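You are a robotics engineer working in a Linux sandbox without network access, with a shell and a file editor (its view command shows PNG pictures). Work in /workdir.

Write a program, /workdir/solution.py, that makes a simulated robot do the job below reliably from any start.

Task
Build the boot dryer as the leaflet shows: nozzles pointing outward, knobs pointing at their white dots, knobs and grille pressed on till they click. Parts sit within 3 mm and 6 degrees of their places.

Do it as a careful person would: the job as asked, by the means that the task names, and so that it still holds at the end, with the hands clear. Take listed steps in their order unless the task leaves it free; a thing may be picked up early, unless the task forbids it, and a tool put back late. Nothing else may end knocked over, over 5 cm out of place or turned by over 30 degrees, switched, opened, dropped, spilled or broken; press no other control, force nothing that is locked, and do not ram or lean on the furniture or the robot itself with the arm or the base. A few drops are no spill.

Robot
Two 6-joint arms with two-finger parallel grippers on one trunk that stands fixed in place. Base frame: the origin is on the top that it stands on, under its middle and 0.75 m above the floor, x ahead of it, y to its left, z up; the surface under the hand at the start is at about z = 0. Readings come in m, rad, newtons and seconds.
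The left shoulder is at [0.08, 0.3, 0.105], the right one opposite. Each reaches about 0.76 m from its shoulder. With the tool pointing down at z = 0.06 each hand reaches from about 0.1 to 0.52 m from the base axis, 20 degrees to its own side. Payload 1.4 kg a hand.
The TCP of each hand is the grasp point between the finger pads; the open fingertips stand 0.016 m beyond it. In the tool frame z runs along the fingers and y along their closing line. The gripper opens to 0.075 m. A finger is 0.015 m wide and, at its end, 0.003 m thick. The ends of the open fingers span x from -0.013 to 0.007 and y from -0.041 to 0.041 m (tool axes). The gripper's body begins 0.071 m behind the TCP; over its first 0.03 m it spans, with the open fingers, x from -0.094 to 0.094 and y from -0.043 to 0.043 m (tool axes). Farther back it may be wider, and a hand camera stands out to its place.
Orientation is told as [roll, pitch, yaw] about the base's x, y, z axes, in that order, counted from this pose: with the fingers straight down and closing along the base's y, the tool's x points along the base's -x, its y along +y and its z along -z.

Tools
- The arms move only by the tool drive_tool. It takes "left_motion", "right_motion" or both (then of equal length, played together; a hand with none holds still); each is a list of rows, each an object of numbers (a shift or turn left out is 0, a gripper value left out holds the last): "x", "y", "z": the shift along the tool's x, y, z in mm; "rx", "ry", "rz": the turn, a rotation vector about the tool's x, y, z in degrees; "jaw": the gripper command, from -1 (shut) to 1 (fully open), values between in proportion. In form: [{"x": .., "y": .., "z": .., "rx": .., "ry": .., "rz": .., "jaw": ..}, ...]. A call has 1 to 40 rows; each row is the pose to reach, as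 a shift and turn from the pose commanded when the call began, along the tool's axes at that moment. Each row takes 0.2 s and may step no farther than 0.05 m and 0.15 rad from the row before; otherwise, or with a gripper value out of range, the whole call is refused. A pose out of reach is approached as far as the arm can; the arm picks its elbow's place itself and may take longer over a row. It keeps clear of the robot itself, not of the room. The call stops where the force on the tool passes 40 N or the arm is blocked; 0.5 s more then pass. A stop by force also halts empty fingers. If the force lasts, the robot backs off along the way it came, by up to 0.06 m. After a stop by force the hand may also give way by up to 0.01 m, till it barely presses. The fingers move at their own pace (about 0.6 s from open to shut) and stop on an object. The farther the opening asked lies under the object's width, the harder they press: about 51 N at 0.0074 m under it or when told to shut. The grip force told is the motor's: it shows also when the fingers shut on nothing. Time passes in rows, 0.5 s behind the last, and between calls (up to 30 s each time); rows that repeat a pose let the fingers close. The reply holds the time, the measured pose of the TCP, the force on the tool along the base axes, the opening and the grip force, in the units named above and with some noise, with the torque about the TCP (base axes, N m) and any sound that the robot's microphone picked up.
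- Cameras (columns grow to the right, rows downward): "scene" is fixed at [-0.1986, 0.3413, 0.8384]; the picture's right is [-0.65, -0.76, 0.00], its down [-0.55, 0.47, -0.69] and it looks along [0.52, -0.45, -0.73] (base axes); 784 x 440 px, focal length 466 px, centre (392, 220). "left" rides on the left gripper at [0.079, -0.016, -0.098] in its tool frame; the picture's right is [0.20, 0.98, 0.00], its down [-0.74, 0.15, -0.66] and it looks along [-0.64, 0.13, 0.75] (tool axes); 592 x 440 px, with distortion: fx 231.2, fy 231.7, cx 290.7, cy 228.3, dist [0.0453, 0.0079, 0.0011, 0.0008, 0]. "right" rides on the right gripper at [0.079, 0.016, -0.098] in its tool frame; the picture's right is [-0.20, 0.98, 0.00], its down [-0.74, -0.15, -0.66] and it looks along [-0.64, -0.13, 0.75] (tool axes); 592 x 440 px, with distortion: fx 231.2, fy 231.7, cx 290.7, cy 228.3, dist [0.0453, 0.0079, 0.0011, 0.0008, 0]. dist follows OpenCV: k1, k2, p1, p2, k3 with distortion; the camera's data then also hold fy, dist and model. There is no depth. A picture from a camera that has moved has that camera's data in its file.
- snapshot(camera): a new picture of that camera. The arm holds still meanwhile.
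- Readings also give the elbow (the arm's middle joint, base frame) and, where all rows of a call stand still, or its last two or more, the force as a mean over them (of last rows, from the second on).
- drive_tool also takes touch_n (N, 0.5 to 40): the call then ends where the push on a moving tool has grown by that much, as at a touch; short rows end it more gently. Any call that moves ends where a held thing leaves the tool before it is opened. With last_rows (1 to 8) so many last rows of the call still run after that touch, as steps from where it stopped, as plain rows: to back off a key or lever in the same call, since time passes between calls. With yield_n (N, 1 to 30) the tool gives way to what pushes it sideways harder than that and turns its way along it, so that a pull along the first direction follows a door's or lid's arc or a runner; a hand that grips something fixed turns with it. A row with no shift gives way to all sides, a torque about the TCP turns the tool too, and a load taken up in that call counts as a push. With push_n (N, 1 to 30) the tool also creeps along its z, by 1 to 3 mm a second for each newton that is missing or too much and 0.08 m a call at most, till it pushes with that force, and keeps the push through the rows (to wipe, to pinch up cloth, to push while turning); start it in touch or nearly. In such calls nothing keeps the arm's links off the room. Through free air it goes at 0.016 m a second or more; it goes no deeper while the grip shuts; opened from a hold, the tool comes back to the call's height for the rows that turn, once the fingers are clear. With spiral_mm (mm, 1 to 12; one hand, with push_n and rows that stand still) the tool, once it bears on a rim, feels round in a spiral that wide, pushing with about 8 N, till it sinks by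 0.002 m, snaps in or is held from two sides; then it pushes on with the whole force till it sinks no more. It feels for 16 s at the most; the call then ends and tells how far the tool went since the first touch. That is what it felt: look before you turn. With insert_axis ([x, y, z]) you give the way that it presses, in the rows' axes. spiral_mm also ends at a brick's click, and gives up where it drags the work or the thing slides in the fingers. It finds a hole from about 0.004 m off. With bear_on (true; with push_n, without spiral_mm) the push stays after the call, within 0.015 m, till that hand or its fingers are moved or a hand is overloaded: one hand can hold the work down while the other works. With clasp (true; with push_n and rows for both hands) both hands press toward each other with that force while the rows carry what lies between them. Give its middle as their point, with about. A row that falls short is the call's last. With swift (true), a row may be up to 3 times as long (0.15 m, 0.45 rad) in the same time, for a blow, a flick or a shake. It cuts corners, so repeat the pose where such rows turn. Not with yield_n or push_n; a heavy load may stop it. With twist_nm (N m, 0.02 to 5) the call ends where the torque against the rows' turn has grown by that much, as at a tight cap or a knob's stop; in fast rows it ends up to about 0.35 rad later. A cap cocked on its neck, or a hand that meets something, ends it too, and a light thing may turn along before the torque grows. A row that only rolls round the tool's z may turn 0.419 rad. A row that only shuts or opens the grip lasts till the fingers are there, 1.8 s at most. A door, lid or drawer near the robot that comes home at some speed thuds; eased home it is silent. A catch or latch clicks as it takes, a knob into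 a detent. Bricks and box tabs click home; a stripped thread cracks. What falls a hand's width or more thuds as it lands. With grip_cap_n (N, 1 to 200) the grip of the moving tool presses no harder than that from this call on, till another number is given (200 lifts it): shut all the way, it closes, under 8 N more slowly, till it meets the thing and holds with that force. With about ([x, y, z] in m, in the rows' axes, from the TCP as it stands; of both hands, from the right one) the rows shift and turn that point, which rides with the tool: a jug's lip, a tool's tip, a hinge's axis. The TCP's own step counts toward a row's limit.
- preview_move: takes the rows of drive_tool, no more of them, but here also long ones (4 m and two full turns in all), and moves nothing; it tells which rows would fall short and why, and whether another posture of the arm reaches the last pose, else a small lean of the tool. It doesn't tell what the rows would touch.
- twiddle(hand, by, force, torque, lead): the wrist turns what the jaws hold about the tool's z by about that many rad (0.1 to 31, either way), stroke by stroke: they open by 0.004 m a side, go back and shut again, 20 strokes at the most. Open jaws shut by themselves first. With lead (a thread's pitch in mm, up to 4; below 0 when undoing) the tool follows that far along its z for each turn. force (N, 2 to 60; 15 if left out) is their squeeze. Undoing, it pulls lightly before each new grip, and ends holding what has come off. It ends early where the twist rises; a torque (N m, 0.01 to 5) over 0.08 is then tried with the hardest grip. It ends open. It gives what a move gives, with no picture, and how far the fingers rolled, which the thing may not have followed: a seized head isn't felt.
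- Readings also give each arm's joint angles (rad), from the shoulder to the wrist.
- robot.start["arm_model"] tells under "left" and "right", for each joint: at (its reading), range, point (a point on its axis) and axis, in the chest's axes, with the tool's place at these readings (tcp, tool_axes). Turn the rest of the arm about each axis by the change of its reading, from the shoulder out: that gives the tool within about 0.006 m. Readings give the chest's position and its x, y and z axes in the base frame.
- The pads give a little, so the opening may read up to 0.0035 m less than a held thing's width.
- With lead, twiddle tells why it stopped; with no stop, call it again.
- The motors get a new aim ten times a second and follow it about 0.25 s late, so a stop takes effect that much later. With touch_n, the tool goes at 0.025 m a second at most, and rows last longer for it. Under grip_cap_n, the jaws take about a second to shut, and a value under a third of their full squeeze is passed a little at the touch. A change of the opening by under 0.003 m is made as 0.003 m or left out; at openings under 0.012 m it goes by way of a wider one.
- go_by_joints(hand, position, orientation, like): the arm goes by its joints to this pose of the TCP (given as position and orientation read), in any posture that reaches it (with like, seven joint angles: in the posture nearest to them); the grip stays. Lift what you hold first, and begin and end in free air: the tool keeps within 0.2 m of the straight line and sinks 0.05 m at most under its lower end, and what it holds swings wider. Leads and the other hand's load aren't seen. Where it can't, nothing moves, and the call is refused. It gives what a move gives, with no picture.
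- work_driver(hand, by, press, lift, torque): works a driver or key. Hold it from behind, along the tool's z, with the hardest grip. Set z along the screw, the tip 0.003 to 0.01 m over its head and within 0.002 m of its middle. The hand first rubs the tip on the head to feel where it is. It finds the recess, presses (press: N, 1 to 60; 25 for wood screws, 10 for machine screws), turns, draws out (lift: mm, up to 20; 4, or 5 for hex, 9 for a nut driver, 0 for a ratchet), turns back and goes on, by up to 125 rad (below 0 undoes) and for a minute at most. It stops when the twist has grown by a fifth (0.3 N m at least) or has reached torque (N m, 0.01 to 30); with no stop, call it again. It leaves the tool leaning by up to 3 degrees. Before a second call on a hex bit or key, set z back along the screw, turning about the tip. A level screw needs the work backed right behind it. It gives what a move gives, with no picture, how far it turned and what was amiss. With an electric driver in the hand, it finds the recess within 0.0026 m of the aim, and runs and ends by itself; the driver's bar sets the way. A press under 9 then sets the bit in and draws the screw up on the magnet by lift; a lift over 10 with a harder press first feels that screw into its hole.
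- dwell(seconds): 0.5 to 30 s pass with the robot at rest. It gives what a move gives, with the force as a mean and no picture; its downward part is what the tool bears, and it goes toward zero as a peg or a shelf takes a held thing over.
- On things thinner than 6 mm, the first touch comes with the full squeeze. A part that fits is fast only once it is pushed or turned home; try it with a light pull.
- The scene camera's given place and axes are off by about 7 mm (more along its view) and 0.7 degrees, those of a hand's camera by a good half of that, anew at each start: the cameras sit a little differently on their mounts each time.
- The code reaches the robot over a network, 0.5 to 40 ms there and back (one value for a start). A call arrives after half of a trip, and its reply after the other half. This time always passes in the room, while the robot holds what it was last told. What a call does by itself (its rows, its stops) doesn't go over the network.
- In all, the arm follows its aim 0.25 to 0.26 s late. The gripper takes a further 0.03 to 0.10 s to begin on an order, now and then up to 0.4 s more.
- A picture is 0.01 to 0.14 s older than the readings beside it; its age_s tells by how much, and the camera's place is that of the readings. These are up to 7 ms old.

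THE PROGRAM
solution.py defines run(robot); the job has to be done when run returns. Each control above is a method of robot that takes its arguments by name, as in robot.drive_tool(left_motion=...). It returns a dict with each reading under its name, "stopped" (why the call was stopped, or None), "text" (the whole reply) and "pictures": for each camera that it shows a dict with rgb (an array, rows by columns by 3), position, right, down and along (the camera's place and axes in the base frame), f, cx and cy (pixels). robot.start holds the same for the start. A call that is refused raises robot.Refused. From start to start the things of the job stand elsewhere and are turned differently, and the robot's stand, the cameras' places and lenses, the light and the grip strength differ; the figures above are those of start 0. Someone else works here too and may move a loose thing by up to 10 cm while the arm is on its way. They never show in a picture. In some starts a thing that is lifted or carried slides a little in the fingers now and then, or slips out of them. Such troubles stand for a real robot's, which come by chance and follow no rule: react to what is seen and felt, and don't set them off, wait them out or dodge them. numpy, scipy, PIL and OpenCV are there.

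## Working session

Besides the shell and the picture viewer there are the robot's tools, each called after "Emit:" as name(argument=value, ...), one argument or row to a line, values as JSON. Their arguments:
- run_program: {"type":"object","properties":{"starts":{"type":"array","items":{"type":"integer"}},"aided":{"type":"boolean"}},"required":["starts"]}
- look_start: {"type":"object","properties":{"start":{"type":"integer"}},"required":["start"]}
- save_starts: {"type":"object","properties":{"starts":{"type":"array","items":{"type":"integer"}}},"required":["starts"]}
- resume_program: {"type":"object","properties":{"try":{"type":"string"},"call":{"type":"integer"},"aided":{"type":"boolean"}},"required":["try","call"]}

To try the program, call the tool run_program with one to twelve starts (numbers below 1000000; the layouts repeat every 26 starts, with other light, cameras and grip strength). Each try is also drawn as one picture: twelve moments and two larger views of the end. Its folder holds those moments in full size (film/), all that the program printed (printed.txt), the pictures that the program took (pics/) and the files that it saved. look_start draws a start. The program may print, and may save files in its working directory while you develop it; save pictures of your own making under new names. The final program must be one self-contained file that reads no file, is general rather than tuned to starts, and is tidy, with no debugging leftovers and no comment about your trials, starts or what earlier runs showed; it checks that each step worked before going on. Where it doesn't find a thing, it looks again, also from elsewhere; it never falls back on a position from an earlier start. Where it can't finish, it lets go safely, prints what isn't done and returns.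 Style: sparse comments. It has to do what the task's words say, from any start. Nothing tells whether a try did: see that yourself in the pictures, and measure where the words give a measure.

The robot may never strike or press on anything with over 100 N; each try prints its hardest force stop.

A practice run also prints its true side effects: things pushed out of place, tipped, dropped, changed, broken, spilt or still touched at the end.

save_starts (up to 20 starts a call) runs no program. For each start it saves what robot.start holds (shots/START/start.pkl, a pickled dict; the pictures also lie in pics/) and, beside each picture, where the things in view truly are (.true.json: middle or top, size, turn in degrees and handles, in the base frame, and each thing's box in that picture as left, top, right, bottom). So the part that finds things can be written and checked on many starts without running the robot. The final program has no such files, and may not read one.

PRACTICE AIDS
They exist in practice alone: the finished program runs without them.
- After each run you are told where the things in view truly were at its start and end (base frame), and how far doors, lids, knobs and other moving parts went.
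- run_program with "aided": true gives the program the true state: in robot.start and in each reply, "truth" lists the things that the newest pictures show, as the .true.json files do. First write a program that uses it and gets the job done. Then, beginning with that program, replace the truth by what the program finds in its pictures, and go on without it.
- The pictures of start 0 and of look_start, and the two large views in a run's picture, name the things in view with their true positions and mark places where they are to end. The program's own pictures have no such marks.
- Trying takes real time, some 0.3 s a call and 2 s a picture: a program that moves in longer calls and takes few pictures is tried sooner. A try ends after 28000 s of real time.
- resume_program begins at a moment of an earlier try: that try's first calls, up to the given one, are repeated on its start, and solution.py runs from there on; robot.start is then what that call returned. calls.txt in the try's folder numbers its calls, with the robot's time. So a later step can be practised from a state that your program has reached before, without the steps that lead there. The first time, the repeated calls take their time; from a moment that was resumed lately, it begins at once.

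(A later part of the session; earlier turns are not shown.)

```bash
cd /workdir; cat src/40_arm.py src/50_space.py src/60_parts.py
```

```text
# ---------------------------------------------------------------- motion

OPEN = 0.075
STIFFNESS = np.array([80, 80, 80, 10, 10, 10])
FRICTION = np.array([7, 15, 14, 17, 12, 12]) * 0.001


class Arm:
    """Drives one arm along joint paths, leading each joint by its friction."""

    def __init__(self, robot, hand, calibration):
        self.robot, self.hand, self.calibration = robot, hand, calibration
        self.way = np.zeros(6)
        self.q, self.clicked = None, False
        self.take(robot.start)
        self.aim, self.adrift = self.read, True

    def take(self, reply):
        self.reply = reply
        self.read = shift(reply[self.hand + '_position'])
        self.read[:3, :3] = Rotation.from_euler('xyz', reply[self.hand + '_orientation']).as_matrix() @ DOWN[:3, :3]
        q = solve_joints(SHOULDER[self.hand], self.read)
        if self.q is not None:
            self.way = np.clip(self.way + (q - self.q) / 0.003, -1, 1)
        self.q = q
        self.gap = reply[self.hand + '_finger_gap']
        self.clicked |= 'snap' in reply.get('text', '')

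    @property
    def tool(self):
        return self.calibration.tool(self.hand, self.q, self.way)

    @property
    def lead(self):
        """How far each joint's command is ahead of its reading."""
        return solve_joints(SHOULDER[self.hand], self.aim) - self.q

    def joints(self, tool):
        """The posture for a tool pose, as near as the joints' ranges allow."""
        return in_range(self.hand, self.calibration.joints(self.hand, tool), 0.02)

    def rows(self, poses, gap=None):
        rows = []
        for pose in poses:
            x = to_twist(inv(self.aim) @ pose) / np.repeat([MM, DEG], 3)
            rows.append(dict(zip(('x', 'y', 'z', 'rx', 'ry', 'rz'), x.tolist())))
            if gap is not None:
                rows[-1]['jaw'] = float(np.clip(2 * gap / OPEN - 1, -1, 1))
        return {self.hand + '_motion': rows}

    def drive(self, poses, gap=None, **options):
        """Plays commanded poses; tells whether the arm stopped short."""
        for k in range(0, len(poses), 40):
            part = poses[k:k + 40]
            try:
                self.take(self.robot.drive_tool(**self.rows(part, gap), **options))
            except self.robot.Refused as refusal:
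                raise Failed('a move was refused') from refusal
            self.aim = part[-1]
            if self.reply['stopped'] or 'out of reach' in self.reply['text']:
                self.aim, self.adrift = self.read, True
                return True
        return False

    def anchor(self):
        """Makes the commanded pose known again, with the hand in free air."""
        pose = chain(SHOULDER[self.hand], in_range(self.hand, self.q, 0.01))[-1]
        angles = Rotation.from_matrix((pose @ DOWN)[:3, :3]).as_euler('xyz')
        self.adrift = False
        with suppress(self.robot.Refused):
            self.take(self.robot.go_by_joints(hand=self.hand, position=pose[:3, 3].tolist(),
                                              orientation=angles.tolist()))
            self.aim = pose

    def command(self, path, step, **options):
        """Runs the commanded joints through the postures of path, step metres a row."""
        fine = densify(np.r_[[self.q + self.lead], in_range(self.hand, path, 0.004)], 0.01)
        tools = chain(SHOULDER[self.hand], fine)[-1]
        turns = np.arccos(np.clip((np.einsum('nij,nij->n', tools[1:, :3, :3], tools[:-1, :3, :3]) - 1) / 2, -1, 1))
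        cost = np.maximum(norm(np.diff(tools[:, :3, 3], axis=0)) / step, turns / min(0.135, 6 * step))
        cost = np.r_[0, np.cumsum(cost + 1e-9)]
        ease = [0.3, 0.65] if cost[-1] > 4 else []
        steps = np.r_[ease, np.ones(max(1, int(np.ceil(cost[-1] - 2 * sum(ease))))), ease[::-1]]
        marks = np.r_[np.cumsum(steps) / steps.sum(), 1] * cost[-1]
        rows = np.stack([np.interp(marks, cost, column) for column in fine.T], -1)
        return self.drive(chain(SHOULDER[self.hand], rows)[-1], **options)

    def follow(self, path, step=0.035, **options):
        """Moves the joints themselves along path."""
        path = densify(np.r_[[self.q], path], 0.02)
        moves = np.diff(path, axis=0)
        moving = np.abs(path - path[0]).max(0) > 0.0012
        lead = FRICTION * np.clip(moves / (0.05 * np.abs(moves).max(1, keepdims=True) + 1e-9), -1, 1) * moving
        return self.command(np.r_[[path[0] + lead[0]], path[1:] + lead], step, **options)

    def line_to(self, tool, step=0.012, **options):
        """Moves the tool straight to a pose."""
        return self.follow(self.joints(straight(self.tool, tool))[1:], step, **options)

    def miss(self, tool, point):
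        """The way from a point that rides with the tool to where that pose would put it."""
        return (apply(tool, point[None]) - apply(self.tool, point[None]))[0]

    def settle(self, tool, point, within, tries=5):
        """Steps till the point misses by no more than a distance, or by twice that in height."""
        for _ in range(tries):
            askew = norm(to_twist(inv(tool) @ self.tool)[3:])
            if norm(self.miss(tool, point) * [1, 1, 0.5]) < within and askew < DEG:
                return True
            error = self.joints(tool) - self.joints(self.tool)
            way = np.sign(error) * (np.abs(error) > 0.0008)
            keep = (way == 0) | (way * self.lead > 0.6 * FRICTION)
            lead = np.where(keep, self.lead, 0.9 * way * FRICTION).clip(-2 * FRICTION, 2 * FRICTION)
            if np.isnan(error).any() or self.command([self.q + error * np.abs(way) + lead], 0.015):
                break
        return False

    def press(self, point, force):
        """Bears straight down with a point that rides with the tool, then lets up."""
        *frames, tool = self.calibration.frames(self.hand, self.q)
        lead = -force * joint_twists(shift(-apply(tool, point[None])[0]), frames)[2] / STIFFNESS
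        self.command([self.q + lead + np.clip(5 * lead, -FRICTION, FRICTION)], 0.006)
        self.command([self.q], 0.012)

    def check(self, tools):
        """Makes sure that the robot would let the hand go through these poses."""
        poses = chain(SHOULDER[self.hand], self.joints(np.array(tools)))[-1]
        if np.isnan(poses).any() or 'fall short' in self.robot.preview_move(**self.rows(poses))['text']:
            raise Failed('the hand would come too near the robot')

    def withdraw(self, level=False):
        """Draws the open fingers back from round a part, by another way if the first is shut."""
        start = self.tool
        for away in (backed_off(start, 0.055, level), start @ shift(-0.055 * Z), raised(start, 0.055)):
            with suppress(Failed):
                self.line_to(away)
            if norm((self.tool - start)[:3, 3]) > 0.025:
                return

    def jaws(self, gap):
        self.drive([self.aim] * 2, gap)


def densify(path, step):
    if np.isnan(path).any():
        raise Failed('a pose is out of reach')
    pieces = [np.linspace(a, b, int(np.abs(b - a).max() / step) + 2)[1:] for a, b in zip(path, path[1:])]
    return np.concatenate([path[:1]] + pieces)


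def raised(tools, rise):
    return shift(rise * Z) @ tools


def backed_off(tools, by, level=False):
    """Tool poses drawn back, half way between straight up and along the fingers, or else nearly level."""
    away = np.cross(Z, tools[..., :3, 1]) + 0.1 * Z if level else unit(Z - tools[..., :3, 2])
    return shift(away * np.asarray(by)[..., None]) @ tools


def straight(a, b, step=0.008):
    x = to_twist(inv(a) @ b)
    n = int(max(norm(x[:3]) / step, norm(x[3:]) / (6 * step))) + 2
    return np.array([a @ from_twist(x * k) for k in np.linspace(0, 1, n)])


# ---------------------------------------------------------------- free space

def finger_balls(gap):
    """Balls (x, y, z, radius) that fill the fingers, in the tool frame."""
    balls = []
    for z in (14, 7, -2, -14, -29, -46, -62):
        r = min(1.7 + 0.145 * (16 - z), 11)
        near, far = 7.3 - 0.05 * z - r, max(1.02 * z - 18, -68) + r
        for x in np.linspace(near, far, 2 + int((near - far) / (2 * r + 6))):
            balls += [(x, side * (gap / MM / 2 + r), z, r) for side in (1, -1)]
    return np.array(balls) * MM


def hand_balls(hand, gap):
    y = MOUNT[hand][1, 3] / MM
    palm = [(x, k, -90, 20) for x in (-8, -42, -76) for k in (-30, 0, 30)]
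    palm += [(-85, k, -80, 10) for k in (-34, -11, 11, 34)] + [(x, k, -80, 10) for x in (-59, -25, 3) for k in (-34, 34)]
    camera = [(82, y, -101, 21), (56, y, -112, 12), (32, y, -118, 14)]
    return np.r_[finger_balls(gap), np.array(palm + camera + [(-44, 0, -130, 38)]) * MM]


ARM_BALLS = {1: [(0, 0, 130, 45), (0, 0, 200, 45)],
             2: [(0, 0, 0, 52), (-55, 0, 20, 48), (-60, 0, 80, 42), (-60, 0, 135, 40), (-60, 0, 190, 40)],
             3: [(0, 0, 0, 54), (-58, 0, 66, 46)], 4: [(0, 0, 0, 40)]}
TABLE = slab([-2, -2, -1], [2, 2, 0])
STAND = [post(0 * Z, 0.036 * Z, 0.037), post([0.02, 0, 0.05], [-0.25, 0, 0.75], 0.012)]
for y in (0.3, -0.3):
    STAND += [slab([0.038, y - 0.09, 0], [0.082, y + 0.09, 0.043]), post([0.063, y, 0], [0.063, y, 0.123], 0.044)]
KEEP_OFF = 0.017
TALLEST = 0.105


class Space:
    """The room that one arm has among a set of blocks, with its jaws at a gap and perhaps holding points."""

    def __init__(self, calibration, hand, blocks, gap, held=np.zeros((0, 3)), keep_off=KEEP_OFF):
        self.calibration, self.hand, self.blocks, self.keep_off = calibration, hand, blocks, keep_off
        self.tool_balls = np.r_[hand_balls(hand, gap), np.c_[held, np.zeros(len(held))]]

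    def balls(self, frames):
        groups = [(frames[k], np.array(balls) * MM) for k, balls in ARM_BALLS.items()] + [(frames[-1], self.tool_balls)]
        return (np.concatenate([apply(T, balls[:, :3]) for T, balls in groups], -2),
                np.concatenate([balls[:, 3] for _, balls in groups]))

    def clearance(self, q):
        """Room to the blocks, and to where the robot, going by its readings, stops short of its stand or arm."""
        centres, radii = self.balls(self.calibration.frames(self.hand, q))
        room = (distance(self.blocks, centres) - radii).min(-1)
        centres, _ = self.balls(chain(SHOULDER[self.hand], q))
        stand = (distance(STAND, centres[..., 2:, :], 0.1) - radii[2:]).min(-1)
        bulky = centres[..., np.isin(radii, (0.020, 0.021)), None, :]
        own = (norm(bulky - centres[..., None, :7, :]) - radii[:7] - 0.015).min((-1, -2))
        return np.minimum(room, np.minimum(stand, own) - self.keep_off)

    def height(self, q):
        """How far the hand and its load are over the table."""
        tool = self.calibration.tool(self.hand, q)
        return (apply(tool, self.tool_balls[:, :3])[..., 2] - self.tool_balls[:, 3]).min(-1)

    def route(self, start, goal):
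        """Postures from start to goal with free straight joint moves between them, high over the table."""
        ends = np.array([start, goal])
        tools, rooms, heights = self.calibration.tool(self.hand, ends), self.clearance(ends), self.height(ends)
        lifted = self.calibration.joints(self.hand, shift(np.arange(1, 7)[:, None, None] * 0.025 * Z) @ tools)
        lifted = np.where(np.isnan(lifted), ends, in_range(self.hand, lifted, 0.05))
        rng = np.random.default_rng(0)

        def free(q):
            away = self.calibration.tool(self.hand, q)[:, None, :3, 3] - tools[:, :3, 3]
            high = self.height(q) > np.minimum(TALLEST, (heights - 0.01 + 0.6 * norm(away[..., :2])).min(1))
            inside = joint_room(self.hand, q) > min(0.04, joint_room(self.hand, ends).min() - 0.001)
            return high & inside & (self.clearance(q) > np.minimum(margin, (rooms - 0.002 + 0.1 * norm(away)).min(1)))

        for margin in (0.018, 0.013, 0.008):
            path = find_way(ends, lifted, free, rng)
            if path is not None:
                return cut_corners(path, free)
        raise Failed('there is no free path')


def free_part(a, b, free):
    """The postures on the line from a to b up to the first that isn't free, and whether that is all of it."""
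    line = densify(np.array([a, b]), 0.03)
    for k in range(1, len(line), 12):
        good = free(line[k:k + 12])
        if not good.all():
            return line[:k + good.argmin()], False
    return line, True


def find_way(ends, hints, free, rng):
    """Grows a tree of free moves from each end, first toward the hints, till the two meet."""
    trees = [[[end]] for end in ends]

    def grow(tree, target):
        branch = min(tree, key=lambda branch: norm((branch[-1] - target) * [1, 1, 0.8, 0.5, 0.4, 0.25]))
        line, whole = free_part(branch[-1], target, free)
        if whole or len(line) > 4:
            branch = branch + [line[-1 if whole else -3]]
            tree.append(branch)
        return branch, whole

    for k in range(600):
        side = k % 2
        target = trees[side][rng.integers(len(trees[side]))][-1] + rng.normal(0, 0.6, 6) * rng.random() - [0, 0.1, 0, 0, 0, 0]
        known = len(trees[side])
        near, _ = grow(trees[side], hints[k // 2, side] if k < 2 * len(hints) else target)
        if len(trees[side]) > known:
            far, met = grow(trees[1 - side], near[-1])
            if met:
                return np.array(near + far[-2::-1])[::1 - 2 * side]
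    return None


def cut_corners(path, free):
    """The postures after the first on a shorter way along a free path."""
    for _ in range(2):
        dense, kept = densify(path, 0.25), [0]
        while kept[-1] < len(dense) - 1:
            ahead = range(len(dense) - 1, kept[-1] + 1, -1)
            kept.append(next((k for k in ahead if free_part(dense[kept[-1]], dense[k], free)[1]), kept[-1] + 1))
        path = dense[kept[::-1]]
    return path[1:]


# ---------------------------------------------------------------- the parts and the leaflet's steps

AZIMUTHS, TILTS = np.meshgrid(np.arange(36) * 10 * DEG, np.arange(-29, 31) * 6 * DEG, indexing='ij')


class Hold:
    """The grips, by azimuth and tilt, that pinch a part across a width at a height, aside of its axis (mm).

    Flat faces take the azimuth `facing` or its opposite, within a tolerance (degrees). A shallow hold uses
    the very tips of the fingers. A rough hold only serves to move the part about on the table.
    """

    def __init__(self, shape, width, height, facing=0, tolerance=90, aside=0, shallow=False, rough=False):
        self.width, self.point, self.rough = width * MM, np.array([0, aside, height]) * MM, rough
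        top = shape.corners[:, 2].max()
        self.opening = min(OPEN, self.width + 0.026)
        self.parting = OPEN if top > 0.06 else min(OPEN, self.width + 0.014)
        self.pad = (0.012 if shallow else 0.008) * Z
        self.grips = pointing(np.tile(self.point, AZIMUTHS.shape + (1,)), AZIMUTHS, TILTS) @ shift(-self.pad)
        self.balls = balls = hand_balls('left', self.width)
        room = distance(shape.blocks, apply(self.grips, balls[:, :3])) - balls[:, 3]
        self.allowed = (room > np.where(balls[:, 2] < -0.07, 0.013, -0.002)).all(-1)
        self.depth = top - self.point[2] + 0.012
        askew = np.abs(wrap(AZIMUTHS - facing * DEG, np.pi))
        self.allowed &= askew < (tolerance + 1) * DEG
        self.cost = 0.008 * np.abs(TILTS - 12 * DEG) + (0.02 * askew if tolerance < 90 else 0)
        if shape.sweeps:
            bulge = self.bulge(shape)
            self.allowed &= rough | (bulge < 0.0003)
            self.cost = self.cost + np.minimum(2 * bulge, 0.04)

    def above_table(self, pose):
        """Which grips keep the hand off the table with the part at this pose."""
        tools = pose @ self.grips
        return ((apply(tools, self.balls[:, :3])[..., 2] - self.balls[:, 3]).min(-1) > 0.001) & (tools[..., 2, 2] < -0.4)

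    def bulge(self, shape):
        """For each grip, by how much a spout would stand in a finger's way above the pinch."""
        centres, _, radii, _ = (column[shape.sweeps[0][:, 2] > self.point[2]] for column in shape.sweeps)
        centres, balls = apply(inv(self.grips), centres), finger_balls(0)[::2]
        aside = (norm(centres[..., None, ::2] - balls[:, :3:2]) - balls[:, 3] - 0.002).min(-1).clip(0)
        proud = np.abs(centres[..., 1]) + np.sqrt((radii ** 2 - aside ** 2).clip(0)) - self.width / 2
        return np.where(aside < radii, proud + 0.03 * centres[..., 2].clip(None, 0), 0).max(-1, initial=0)


def lying(shape, down):
    """The pose of a shape on the table, its middle over the origin, with this direction pointing down."""
    T = from_twist(np.r_[0, 0, 0, Rotation.align_vectors([-Z], [down])[0].as_rotvec()])
    x, y, _ = apply(T, shape.middle[None])[0]
    return shift([-x, -y, -apply(T, shape.corners)[:, 2].min()]) @ T


class Kind:
    """A sort of part; turns tells how many of its yaws, in steps of ten degrees, look alike.

    Each of its sides is a direction that points down when it has fallen over.
    """

    def __init__(self, name, shape, colour, turns, holds, sides=(), clicks=False, swivels=False):
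        self.name, self.shape, self.colour, self.turns = name, shape, colour, turns
        shape.colour = colour
        self.holds, self.clicks, self.swivels = [Hold(shape, **hold) for hold in holds], clicks, swivels
        self.rests = [np.eye(4)] + [lying(shape, side) for side in sides]
        self.inside, around = shape.probes(0.72), shape.probes(1, 0.016)
        self.around = around[distance(shape.blocks, around) > 0.012]

    def rest(self, pose):
        """The rest that is nearest to a pose."""
        return max(self.rests, key=lambda rest: rest[2, :3] @ pose[2, :3])

    def yaws(self, rest):
        """The headings at which the part looks different in a rest."""
        turns = self.turns if abs(rest[2, 2]) > 0.9 else 1
        return np.arange(0, 359 / turns, 15) * DEG

    def like(self, old, new):
        """A new pose, with the old one's turn about the part's axis where that doesn't show."""
        return new @ turn(2, -heading(inv(old) @ new)) if self.turns == 36 else new

    def spun(self, pose):
        """An upright pose turned in steps through all the part's different looks."""
        return pose @ turn(2, self.yaws(pose)) if lean(pose) < 0.3 else pose[None]


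def nozzle(name, colour, spine, mouth):
    holds = [dict(width=37.5, height=25), dict(width=37.5, height=14, shallow=True),
             dict(width=37.5, height=20, rough=True)]
    return Kind(name, nozzle_shape(spine, mouth), colour, 1, holds, [(0.17, 1, 0), (0.17, -1, 0)], swivels=True)


CEDAR = Kind('cedar block', cedar_shape(), 'brown', 2,
             [dict(width=40, height=38, facing=90, tolerance=30), dict(width=14, height=38, tolerance=0, rough=True),
              dict(width=40, height=37, facing=90, tolerance=0, aside=-3, shallow=True, rough=True)], [Y, X])
FILTER = Kind('filter', filter_shape(), 'green', 2,
              [dict(width=6, height=19.9, tolerance=0, shallow=True), dict(width=47.6, height=8, shallow=True)])
GRILLE = Kind('grille', grille_shape(), 'white', 36, [dict(width=59.6, height=12, shallow=True)], clicks=True)
HEAT_KNOB = Kind('heat knob', knob_shape(14.3, 13.2, 12.8), 'red', 1, [dict(width=28.8, height=10, shallow=True)],
                 clicks=True)
TIMER_KNOB = Kind('timer knob', knob_shape(16.9, 16.1, 15.3), 'black', 1, [dict(width=34, height=10, shallow=True)],
                  clicks=True)
CUP = Kind('drip cup', cup_shape(), 'blue', 36, [dict(width=60, height=8, shallow=True)])
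TUBE = Kind('air tube', tube_shape(94.7, 19.1, 18.2), 'white', 36, [dict(width=38, height=50)], [X])
EXTENSION = Kind('extension', tube_shape(72, 18.8, 18.7), 'blue', 36, [dict(width=38, height=32)], [X])
BOOT = nozzle('boot nozzle', 'black', [(3.37, 51), (11.1, 63.5), (40.05, 86.05)], 0)
SHOE = nozzle('shoe nozzle', 'orange', [(3.53, 45.2), (9.3, 53.4), (34.4, 69.7)], 8.8)


@dataclass(eq=False)
class Part:
    kind: Kind
    pose: np.ndarray
    place: 'Place' = None

    @property
    def blocks(self):
        """The blocks that bound it; a loose part's are given the wider a berth the higher they are."""
        berth = 0 if self.place else 0.06
        return [(T, half + berth * T[2, 3], corner + berth * T[2, 3]) for T, half, corner in self.kind.shape.blocks_at(self.pose)]


@dataclass(eq=False)
class Place:
    """Where a part belongs in the dryer's frame, and the height of its foot as it starts to go on."""
    kind: Kind
    x: float
    y: float
    seat: float
    entry: float
    yaw: float = 0.0
    below: 'Place' = None
    part: Part = None
    tries: int = 0
    sound: bool = False
    done: bool = False

    @property
    def depth(self):
        return (self.entry - self.seat) * MM

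    def pose(self):
        return standing(self.x * MM, self.y * MM, self.yaw, self.seat * MM)


def leaflet_steps():
    left = np.pi / 2
    cups = [Place(CUP, x, y, DECK, SPIGOT_TOP) for x, y in SPIGOTS]
    tubes = [Place(TUBE, cup.x, cup.y, DECK + 14, SPIGOT_TOP, below=cup) for cup in cups]

    def on(kind, below, shoulder):
        seat = below.seat + shoulder
        return Place(kind, below.x, below.y, seat, seat + 20, np.sign(below.y) * left, below)

    extensions = [on(EXTENSION, tube, 75) for tube in tubes[:2]]
    well = Place(FILTER, WELL_X, 0, 38, 56, left)
    return [[Place(CEDAR, SLOT_X, 0, 28.5, DECK, left), well],
            [Place(GRILLE, WELL_X, 0, DECK, 58, below=well)],
            [Place(HEAT_KNOB, HEAT_X, 0, DECK, 57, left), Place(TIMER_KNOB, TIMER_X, 0, DECK, 57, left)],
            cups, tubes, extensions,
            [on(BOOT, extension, 52) for extension in extensions],
            [on(SHOE, tube, 75) for tube in tubes[2:]]]
```

```bash
cd /workdir; cat src/65_scene.py src/70_finding.py
```

```text
# ---------------------------------------------------------------- planning

PARKED = np.array([0, -0.7, 1.75, 1.15, 0, 0])
LOOK_HEIGHT = 0.13


def overlook(tools, level=False):
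    return backed_off(tools, np.maximum(1.05 * (LOOK_HEIGHT - tools[..., 2, 3]), 0.06), level)


@dataclass
class Move:
    """One carry of a part: the arm, its grip, and the pose to reach, on the table or in the dryer's frame."""
    score: float
    part: Part
    hand: str
    hold: Hold
    grip: np.ndarray
    target: np.ndarray
    place: Place = None
    held: np.ndarray = None
    gripped: np.ndarray = None


def best_of(moves):
    return max((move for move in moves if move and move.score > 0), key=lambda move: move.score, default=None)


def merit(hold, take, give):
    """Favours room at both ends and upright fingers."""
    least = np.minimum(take, give)
    return np.where(least > 0.002, 0.06 + least.clip(None, 0.015) + 0.2 * (take + give) - hold.cost, -1)


class Planner:
    """Knows what stands where, and chooses grips that have room both at the start and at the goal."""

    def __init__(self, calibration, arms):
        self.calibration, self.arms = calibration, arms
        self.steps, self.parts, self.room, self.leaflet = leaflet_steps(), [], {}, None
        self.banned = {hand: [] for hand in arms}
        self.keep_off, self.swivel = KEEP_OFF, False
        self.rng = np.random.default_rng(0)

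    def open_places(self):
        return [place for step in self.steps for place in step if not place.done]

    def bulk(self, hand, q):
        return Space(self.calibration, hand, [], OPEN).balls(self.calibration.frames(hand, q))

    def blocks(self, hand, without=(), other_parked=True):
        """Everything but the table and the dryer."""
        other = next(arm for arm in self.arms.values() if arm.hand != hand)
        centres, radii = self.bulk(other.hand, PARKED if other_parked else other.q)
        blocks = [slab(centre - r, centre + r, r) for centre, r in zip(centres, radii) if r > 0.01]
        return sum([part.blocks for part in self.parts if part not in without] + list(self.room.values()), blocks)

    def space(self, hand, gap, part=None, held=None):
        """The free space of a hand that holds part at pose held in the tool frame, or nothing."""
        probes = np.zeros((0, 3)) if held is None else apply(held, part.kind.shape.probes())
        blocks = self.blocks(hand, [part], False) + DRYER.blocks_at(self.calibration.dryer) + [TABLE]
        return Space(self.calibration, hand, blocks, gap, probes)

    def rate(self, hand, hold, gap, blocks, floor, tools, wanted, lifts, level=False):
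        """The least room, among blocks and to the joints' limits, as each wanted tool pose is raised or left."""
        arm, balls = self.arms[hand], hand_balls(hand, gap)
        height = (tools[..., 2, :3] @ balls[:, :3].T - balls[:, 3]).min(-1) + tools[..., 2, 3] - floor
        wanted = wanted & (height > -0.002)
        for tool in self.banned[hand]:
            wanted &= norm(((tools - tool) * [1, 1, 1, 15]).reshape(wanted.shape + (-1,))) > 0.3
        tools, score = tools[wanted], np.full(wanted.shape, -1.0)
        postures = [arm.joints(raised(tools, lift)) for lift in lifts]
        room = np.min([(joint_room(hand, q) - 0.035) / 6 for q in postures], 0)
        room[room < -0.002] = -1
        room = np.minimum(room, np.maximum(1.5 * height, 6 * height - 0.006)[wanted])
        ways_out = [backed_off(tools, 0.025, level), backed_off(tools, 0.045, level), overlook(tools, level)]
        for away in ways_out + [raised(tools, 0.04)] * (floor == 0):
            postures.append(arm.joints(away))
            way = (self.calibration.tool(hand, postures[-1]) - tools)[:, :3, 3]
            slips_off = (np.abs((way * tools[:, :3, 1]).sum(1)) < (gap - hold.width) / 2 - 0.003) | (way[:, 2] > hold.depth)
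            meant = (away - tools)[:, :3, 3]
            room[~(slips_off & ((way * meant).sum(1) > 0.4 * norm(meant) ** 2))] = -1
        space = Space(self.calibration, hand, blocks, gap, keep_off=self.keep_off)
        for q in postures:
            live = room > -0.005
            room[live] = np.minimum(room[live], space.clearance(q[live]))
        score[wanted] = room
        return score

    def rate_on_table(self, hand, hold, tools, wanted, *without):
        blocks = self.blocks(hand, without) + DRYER.blocks_at(self.calibration.dryer)
        return self.rate(hand, hold, hold.opening, blocks, 0, tools, wanted & (tools[..., 2, 2] < -0.4), [0])

    def rate_on_dryer(self, hand, hold, tools, wanted, place, *without, levels=(False, True)):
        dryer = self.calibration.dryer
        blocks = self.blocks(hand, [*without, place.below and place.below.part])
        blocks += [block for block in DRYER.blocks_at(dryer)[2:] if norm((block[0] - dryer @ place.pose())[:2, 3]) > MM]
        wanted = wanted & (tools[..., 2, 0] < 0.3) & (tools[..., 2, 2] < 0.2)
        lifts = [0] if place.part else [0, place.depth, place.depth + 0.016]
        return np.max([self.rate(hand, hold, hold.parting, blocks, DECK * MM, tools, wanted, lifts, level)
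                       for level in levels if place.kind.swivels or not level], 0)

    def room_at(self, move, tool, place, levels=(False, True)):
        if place:
            return self.rate_on_dryer(move.hand, move.hold, tool[None], True, place, move.part, levels=levels)[0]
        return self.rate_on_table(move.hand, move.hold, tool[None], True, move.part)[0]

    def leaves_level(self, move, tool):
        """Whether the hand had better come to and leave a seated nozzle on the level."""
        place = move.part.place
        if not place or not place.kind.swivels:
            return False
        return self.room_at(move, tool, place, [False]) < min(0.006, self.room_at(move, tool, place, [True]))

    def retarget(self, move):
        """Turns the goal to the nearest yaw that will do and has room for the grip as it really is."""
        kind = move.part.kind
        angles = wrap(np.linspace(0, 2 * np.pi, 36 if kind.swivels else kind.turns, endpoint=False))
        tools = self.calibration.dryer @ move.target @ turn(2, angles) @ inv(move.held)
        room = self.rate_on_dryer(move.hand, move.hold, tools, True, move.place, move.part)
        if room.max() < -0.003:
            raise Failed(f'the {kind.name} has shifted too far in the fingers')
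        enough = 0.001 if kind.swivels else 0.008
        move.target = move.target @ turn(2, angles[np.argmax(room.clip(None, enough) - 0.002 * np.abs(angles))])

    def rate_take(self, hand, hold, part, *without):
        """Scores of the grips on a loose part; low where the camera would not see it."""
        tools = part.pose @ hold.grips
        score = self.rate_on_table(hand, hold, tools, hold.allowed, part, *without)
        good = score > 0.003
        eyes = (np.array([overlook(tools[good]), backed_off(tools[good], 0.037)]) @ MOUNT[hand])[..., :3, 3]
        rays = between(apply(part.pose, hold.point[None]), eyes, 10)
        hidden = distance(self.blocks(hand, [part, *without]), rays).min((0, 1)) < 0.003
        score[good] = np.where(hidden, 0.003, score[good])
        return score

    def rate_give(self, hand, hold, place):
        """Scores of the grips at a place, each for the best of the yaws that will do, and those yaws."""
        swivel = self.swivel and place.kind.swivels
        tools = self.calibration.dryer @ place.pose() @ hold.grips
        score = self.rate_on_dryer(hand, hold, tools, (hold.allowed | swivel) & (not hold.rough), place)
        steps = np.arange(-17, 19) if swivel else np.arange(0, 36, 36 // place.kind.turns)
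        rolled = np.array([np.roll(score, -k, 0) for k in steps])
        if swivel:
            rolled = rolled.clip(None, 0.015) * (1 - np.abs(steps) / 24)[:, None, None]
        return np.where(hold.allowed, rolled.max(0), -1), steps[rolled.argmax(0)] * 10 * DEG

    def direct(self, parts, places):
        """Pairs the parts with the places; gives the easiest move of the best pairing, or None."""
        moves = {}
        for hand, hold in itertools.product(self.arms, places[0].kind.holds):
            takes = {part: self.rate_take(hand, hold, part) for part in parts}
            for place in places if any(take.max() > 0 for take in takes.values()) else ():
                give, yaws = self.rate_give(hand, hold, place)
                for part, take in takes.items():
                    score = merit(hold, take, give)
                    k = np.unravel_index(score.argmax(), score.shape)
                    move = Move(score[k], part, hand, hold, hold.grips[k], place.pose() @ turn(2, yaws[k]), place)
                    moves[part, place] = best_of([move, moves.get((part, place))])
        orders = itertools.permutations(places + [None] * (len(parts) - len(places)))
        pairings = [list(filter(None, map(moves.get, zip(parts, order)))) for order in orders]
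        return best_of(max(pairings, key=lambda pairing: sum(move.score for move in pairing)))

    def reseat(self, place):
        """The move that turns a part on its seat the farthest toward its proper yaw."""
        dryer, part, moves = self.calibration.dryer, place.part, []
        off = wrap(heading(dryer @ place.pose()) - heading(part.pose), 2 * np.pi / place.kind.turns)
        start = inv(dryer) @ standing(*(dryer @ place.pose())[:2, 3], heading(part.pose), place.seat * MM)
        for hand, hold in itertools.product(self.arms, place.kind.holds):
            score = self.rate_on_dryer(hand, hold, dryer @ start @ hold.grips, not hold.rough, place, part)
            least = np.where(hold.allowed, score, -1)
            for k in range(1, int(abs(off) / DEG / 10) + 2):
                least = np.minimum(least, np.roll(score, -k * int(np.sign(off)), 0))
                best = merit(hold, least, least)
                target = start @ turn(2, np.clip(off, -10 * k * DEG, 10 * k * DEG))
                moves.append(Move(best.max() * k, part, hand, hold, hold.grips[best == best.max()][0], target, place))
        return best_of(moves)

    def free_spots(self, part, count, rest=np.eye(4)):
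        """Poses on the table with room all round."""
        size = np.abs(apply(rest, part.kind.shape.corners)[:, :2]).max()
        spots = self.rng.uniform(self.bounds[0] + [0.1, 0.07, 0.012], self.bounds[1] - [0.1, 0.07, -0.012], (4000, 3))
        blocks = self.blocks('left', [part]) + STAND + DRYER.blocks_at(self.calibration.dryer)
        spots = spots[distance(blocks, spots, 0.1) > size + 0.025][:count]
        return shift(spots * [1, 1, 0]) @ turn(2, self.rng.uniform(-np.pi, np.pi, len(spots))) @ rest

    def at_spots(self, hand, hold, score, spots, part):
        """For each spot the best of some grips that have this score elsewhere, and the room at both ends."""
        best = np.where(len(spots) and hold.above_table(spots[0]), merit(hold, score, score), -1).ravel()
        good = np.flatnonzero(best > 0)
        if not len(good):
            return np.full(len(spots), -1.0), spots
        good = good[np.argsort(self.rng.uniform(0, 0.01, len(good)) - best[good])[:12]]
        grips = hold.grips.reshape(-1, 4, 4)[good]
        there = self.rate_on_table(hand, hold, spots[:, None] @ grips, True, part)
        both = np.minimum(there, score.ravel()[good]) + 0.1 * there
        return both.max(1), grips[both.argmax(1)]

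    def relay(self, part, places, spots=None):
        """The best move of a part to a free spot from which it can go to one of the places, or else be stood up."""
        options = list(itertools.product(self.arms, part.kind.holds))
        takes = [self.rate_take(hand, hold, part) for hand, hold in options]
        if np.max(takes) < 0.002:
            return None
        spots = self.free_spots(part, 600) if spots is None else spots
        gives = [np.max([self.rate_give(hand, hold, place)[0] for place in places], 0) if places else
                 0.015 * (hold.allowed & hold.above_table(np.eye(4))) for hand, hold in options]
        onward = np.max([self.at_spots(*option, give, spots, part)[0] for option, give in zip(options, gives)], 0)
        spots, onward, moves = spots[onward > 0.007], onward[onward > 0.007], []
        for (hand, hold), take in zip(options, takes) if len(spots) else ():
            score, grips = self.at_spots(hand, hold, take, spots, part)
            way = norm(spots[:, :3, 3] - part.pose[:3, 3])
            score = np.where(score > 0.002, np.minimum(score, onward) + 0.3 * (score + onward) + 0.01 * (1.5 - way), -1)
            best = score.argmax()
            moves.append(Move(score[best] / (1 + 4 * hold.rough), part, hand, hold, grips[best], spots[best]))
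        return best_of(moves)

    def unblock(self, part):
        """The best move of a neighbour that keeps the fingers from a part."""
        near = [other for other in self.parts
                if other is not part and not other.place and norm((other.pose - part.pose)[:3, 3]) < 0.17]
        options = list(itertools.product(self.arms, part.kind.holds))

        def room(*group):
            return max(self.rate_take(*option, part, *group).max() for option in options)

        groups = [*itertools.combinations(near, 1), *itertools.combinations(near, 2)] if room() < 0.004 else []
        for other in (other for group in groups if room(*group) > 0.004 for other in group):
            spots = self.free_spots(other, 800)
            spots = spots[norm(spots[:, :3, 3] - part.pose[:3, 3]) > 0.18]
            move = self.relay(other, [place for place in self.open_places() if place.kind is other.kind], spots)
            if move:
                return move
        return None

    def options(self, places):
        """Moves toward filling these places, the simplest first; None where a way is shut."""
        for place in places:
            if place.part:
                yield self.reseat(place)
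        places = [place for place in places if not place.part]
        for kind in dict.fromkeys(place.kind for place in places):
            parts = [part for part in self.parts if part.kind is kind and not part.place]
            free = [place for place in places if place.kind is kind]
            if kind.swivels:
                self.swivel = False
                free = [min(free, key=lambda place: sum((self.rate_give(hand, kind.holds[0], place)[0] > 0).sum()
                                                        for hand in self.arms))]
            for self.swivel in (False, True)[:1 + kind.swivels]:
                yield self.direct(parts, free)
                yield best_of(self.relay(part, free) for part in parts)
            self.swivel = True
            for part in parts:
                if lean(part.pose) > 0.3:
                    yield self.relay(part, [], self.free_spots(part, 600, kind.rest(part.pose)))
            yield best_of(self.unblock(part) for part in parts)

    def choose(self, places):
        """The next move; failing that with less room to the robot, and then also of those that went wrong."""
        for _ in range(1 + any(self.banned.values())):
            for self.keep_off in (KEEP_OFF, KEEP_OFF - 0.005, KEEP_OFF - 0.012):
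                for move in filter(None, self.options(places)):
                    return move
            self.banned = {hand: [] for hand in self.arms}
        return None


# ---------------------------------------------------------------- finding things

CELL = 0.005
FLOOR = grid(np.arange(-0.1, 0.9, CELL), np.arange(-1, 0.9, CELL), [0.0])[:, :, 0]


def worth(colour):
    """What each label tells about a point being inside a thing of this colour."""
    table = np.zeros(len(LABEL), np.float32)
    table[[LABEL['wood'], LABEL[colour]]] = -2, 1
    return table


def table_bounds(views):
    """The lowest and the highest corner of the table top."""
    wood = np.any([view.lookup(view.labels, FLOOR, LABEL['unseen']) == LABEL['wood'] for view in views], 0)
    cells = FLOOR[cv2.morphologyEx(wood.astype(np.uint8), cv2.MORPH_OPEN, np.ones((7, 7))) > 0]
    if len(cells) < 2000:
        raise Failed('the table is not in sight')
    low, high = np.percentile(cells, [0.1, 99.9], 0)
    return np.array([low, np.maximum(high, SHOULDER['left'][:3, 3] * Y + 0.05 * Y)])


def likeliest(views, colour, points, places, bias=0):
    """Of many places (x, y, yaw) of a big thing, the one where its points show its colour best."""
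    poses = shift(places * [1, 1, 0]) @ turn(2, places[:, 2])
    points = apply(poses, points)
    score = sum(worth(colour)[view.lookup(view.labels, points, LABEL['unseen'])].mean(1) for view in views)
    return poses[np.argmax(score / len(views) + bias)]


def dryer_by_colour(view, guess, doubt):
    steps = np.linspace(-1, 1, 31) * min(3 * doubt, 0.25)
    places = grid(steps, steps, np.arange(-5, 6) * min(7 * DEG, doubt)).reshape(-1, 3)
    deck = grid(np.linspace(-110, 110, 6), np.linspace(-125, 125, 6), [DECK]).reshape(-1, 3) * MM
    bias = -0.03 * (norm(places[:, :2]) / doubt) ** 2
    return likeliest([view], 'black', deck, places + [*guess[:2, 3], heading(guess)], bias)


def find_leaflet(views, dryer):
    """The leaflet stands at the front of the bright patch behind the dryer where no wood shows."""
    x, y = dryer[:2, 3]
    places = grid(x + np.arange(0.1, 0.36, 0.008), y + np.arange(-0.25, 0.25, 0.01), np.arange(-2, 3) * 4 * DEG)
    places = places.reshape(-1, 3)
    face = apply(LEAFLET.blocks[0][0], grid([-1], np.linspace(-0.97, 0.97, 11), [-0.97, -0.8, -0.5]).reshape(-1, 3)
                 * LEAFLET.blocks[0][1])
    pose = likeliest(views, 'white', face, places, -2 * places[:, 0])
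    sights = [(view, inv(view.pose), [(DRYER, inv(view.pose) @ dryer)]) for view in views]
    return fit(LEAFLET, pose, spread_of([0.015, 0.015, 0.001], 0.003, 0.05), sights, (14, 10, 6, 4, 3))


class Evidence:
    """For each colour, how well the pictures agree that a point over the table is in an unknown thing."""

    LEVEL = 0.01

    def __init__(self, views, bounds, known):
        """known lists the shape, the pose and the colours of things that are accounted for."""
        self.low = bounds[0] + [0, 0, self.LEVEL / 2]
        axes = [np.arange(a, b, CELL) for a, b in zip(*bounds[:, :2])] + [np.arange(self.low[2], 0.1, self.LEVEL)]
        self.points = grid(*axes)
        self.votes = np.zeros((len(LABEL),) + self.points.shape[:3], np.float32)
        for view in views:
            labels = view.labels.copy()
            for shape, pose, colours in known:
                outline = np.zeros_like(labels)
                view.paint(outline, shape, inv(view.pose) @ pose, 1)
                outline = cv2.dilate(outline, np.ones((5, 5), np.uint8)) > 0
                labels[outline & np.isin(labels, [LABEL[colour] for colour in colours])] = LABEL['unseen']
            weight = 1 / (0.5 + (norm(self.points[:, :, :1] - view.pose[:3, 3]) / 0.35) ** 2)
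            seen = view.lookup(labels, self.points, LABEL['unseen'])
            for label, votes in enumerate(self.votes[:-1]):
                votes += weight * (seen == label)

    def peaks(self, kind, rest, count, allowed):
        """The best few poses for a part in a rest on the allowed cells: its colour within it and free air round it."""
        total = self.votes.sum(0) + 0.3
        coloured = np.tensordot(worth(kind.colour), self.votes, 1) / total
        empty = np.minimum((4 * self.votes[LABEL['wood']] + 0.3) / total - 1, 0)
        nx, ny, nz = total.shape
        poses = turn(2, kind.yaws(rest)) @ rest
        scores = np.zeros((len(poses), nx, ny), np.float32)
        for volume, probes in ((coloured, kind.inside), (empty, kind.around)):
            volume = np.pad(volume, ((24, 24), (24, 24), (0, 0)), 'edge')
            for score, pose in zip(scores, poses):
                cells = np.rint(apply(pose, probes) / [CELL, CELL, self.LEVEL] + [24, 24, -0.5]).astype(int)
                cells = cells[(cells[:, 2] >= 0) & (cells[:, 2] < nz)]
                for i, j, k in cells:
                    score += volume[i:i + nx, j:j + ny, k] / len(cells)
        floor, found = self.points[:, :, 0], []
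        best = np.where(allowed, scores.max(0), -3)
        for _ in range(count):
            i, j = np.unravel_index(best.argmax(), best.shape)
            found.append((best[i, j], shift(floor[i, j] * [1, 1, 0]) @ poses[scores[:, i, j].argmax()]))
            best[norm(floor - floor[i, j]) < 0.035] = -3
        return found


def shown_share(view, shape, T, blockers):
    """The share of a shape's edges that nothing hides and that lie in the picture."""
    eye = inv(T)[:3, 3]
    points, _, _, shown = shape.edges(eye)
    return len(visible_edges(view, shape, T, blockers)[0]) / (1 + (~shape.hides(eye, points[shown])).sum())


def confirm(shape, poses, views, others):
    """The best of some poses, fitted to the pictures that show it largest, and the share of edges that match."""
    middle, sights = apply(poses[0], shape.middle[None]), []
    for view in sorted(views, key=lambda view: norm(middle[0] - view.pose[:3, 3]) / view.focal[0]):
        if len(sights) < 4 and view.lookup(view.free, middle, 0)[0]:
            blockers = [(other, inv(view.pose) @ there) for other, there in others]
            if shown_share(view, shape, inv(view.pose) @ poses[0], blockers) > 0.35:
                sights.append((view, inv(view.pose), blockers))
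    if not sights:
        return poses[0], 0
    if lean(poses[0]) > 0.3:
        poses = [poses[0], *leanings(shape, poses[0], sights)]
    trials = [[fit(shape, pose, on_table(pose, 0.004, 0.15), [sight], (6, 4, 3, 2)) for sight in sights] for pose in poses]
    fits = max(trials, key=lambda fits: sum(found.score for found in fits))
    twist = np.average([to_twist(inv(fits[0].pose) @ found.pose) for found in fits], 0,
                       [found.hits * found.share ** 2 + 1e-6 for found in fits])
    return fits[0].pose @ from_twist(twist), np.mean(sorted(found.share for found in fits)[-2:])


def leanings(shape, pose, sights):
    """Ways in which a part may lie, flat or propped up, as the pictures suggest."""
    middle, rng = shift(apply(pose, shape.middle[None])[0]), np.random.default_rng(0)
    ground = apply(pose, shape.corners)[:, 2].min()
    for way, (view, back, blockers) in itertools.product([0 * X, *circle(4)], sights[:2]):
        start = middle @ from_twist(np.r_[0, 0, 0, 0.45 * way]) @ inv(middle) @ pose
        start = raised(start, ground - apply(start, shape.corners)[:, 2].min())
        found = view.pose @ search_fit(shape, view, back @ start, on_table(start, 0.005, 0.2), rng, blockers).pose
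        ray = (middle - view.pose)[:3, 3]
        found = shift(ray / ray[2] * (ground - apply(found, shape.corners)[:, 2].min())) @ found
        yield fit(shape, found, on_table(found, 0.005, 0.2), sights).pose


def on_table(pose, position, yaw):
    """The spread of a thing that may have slid and turned; unless it stands on the table, it may lean too."""
    height, tilt = (0.0012, 0.003) if lean(pose) < 0.05 and pose[2, 3] < 0.01 else (0.5 * position, yaw)
    A = adjoint(inv(pose) @ shift(apply(pose, 0.03 * Z[None])[0]))
    return A @ spread_of([position, position, height], tilt, yaw) @ A.T
```

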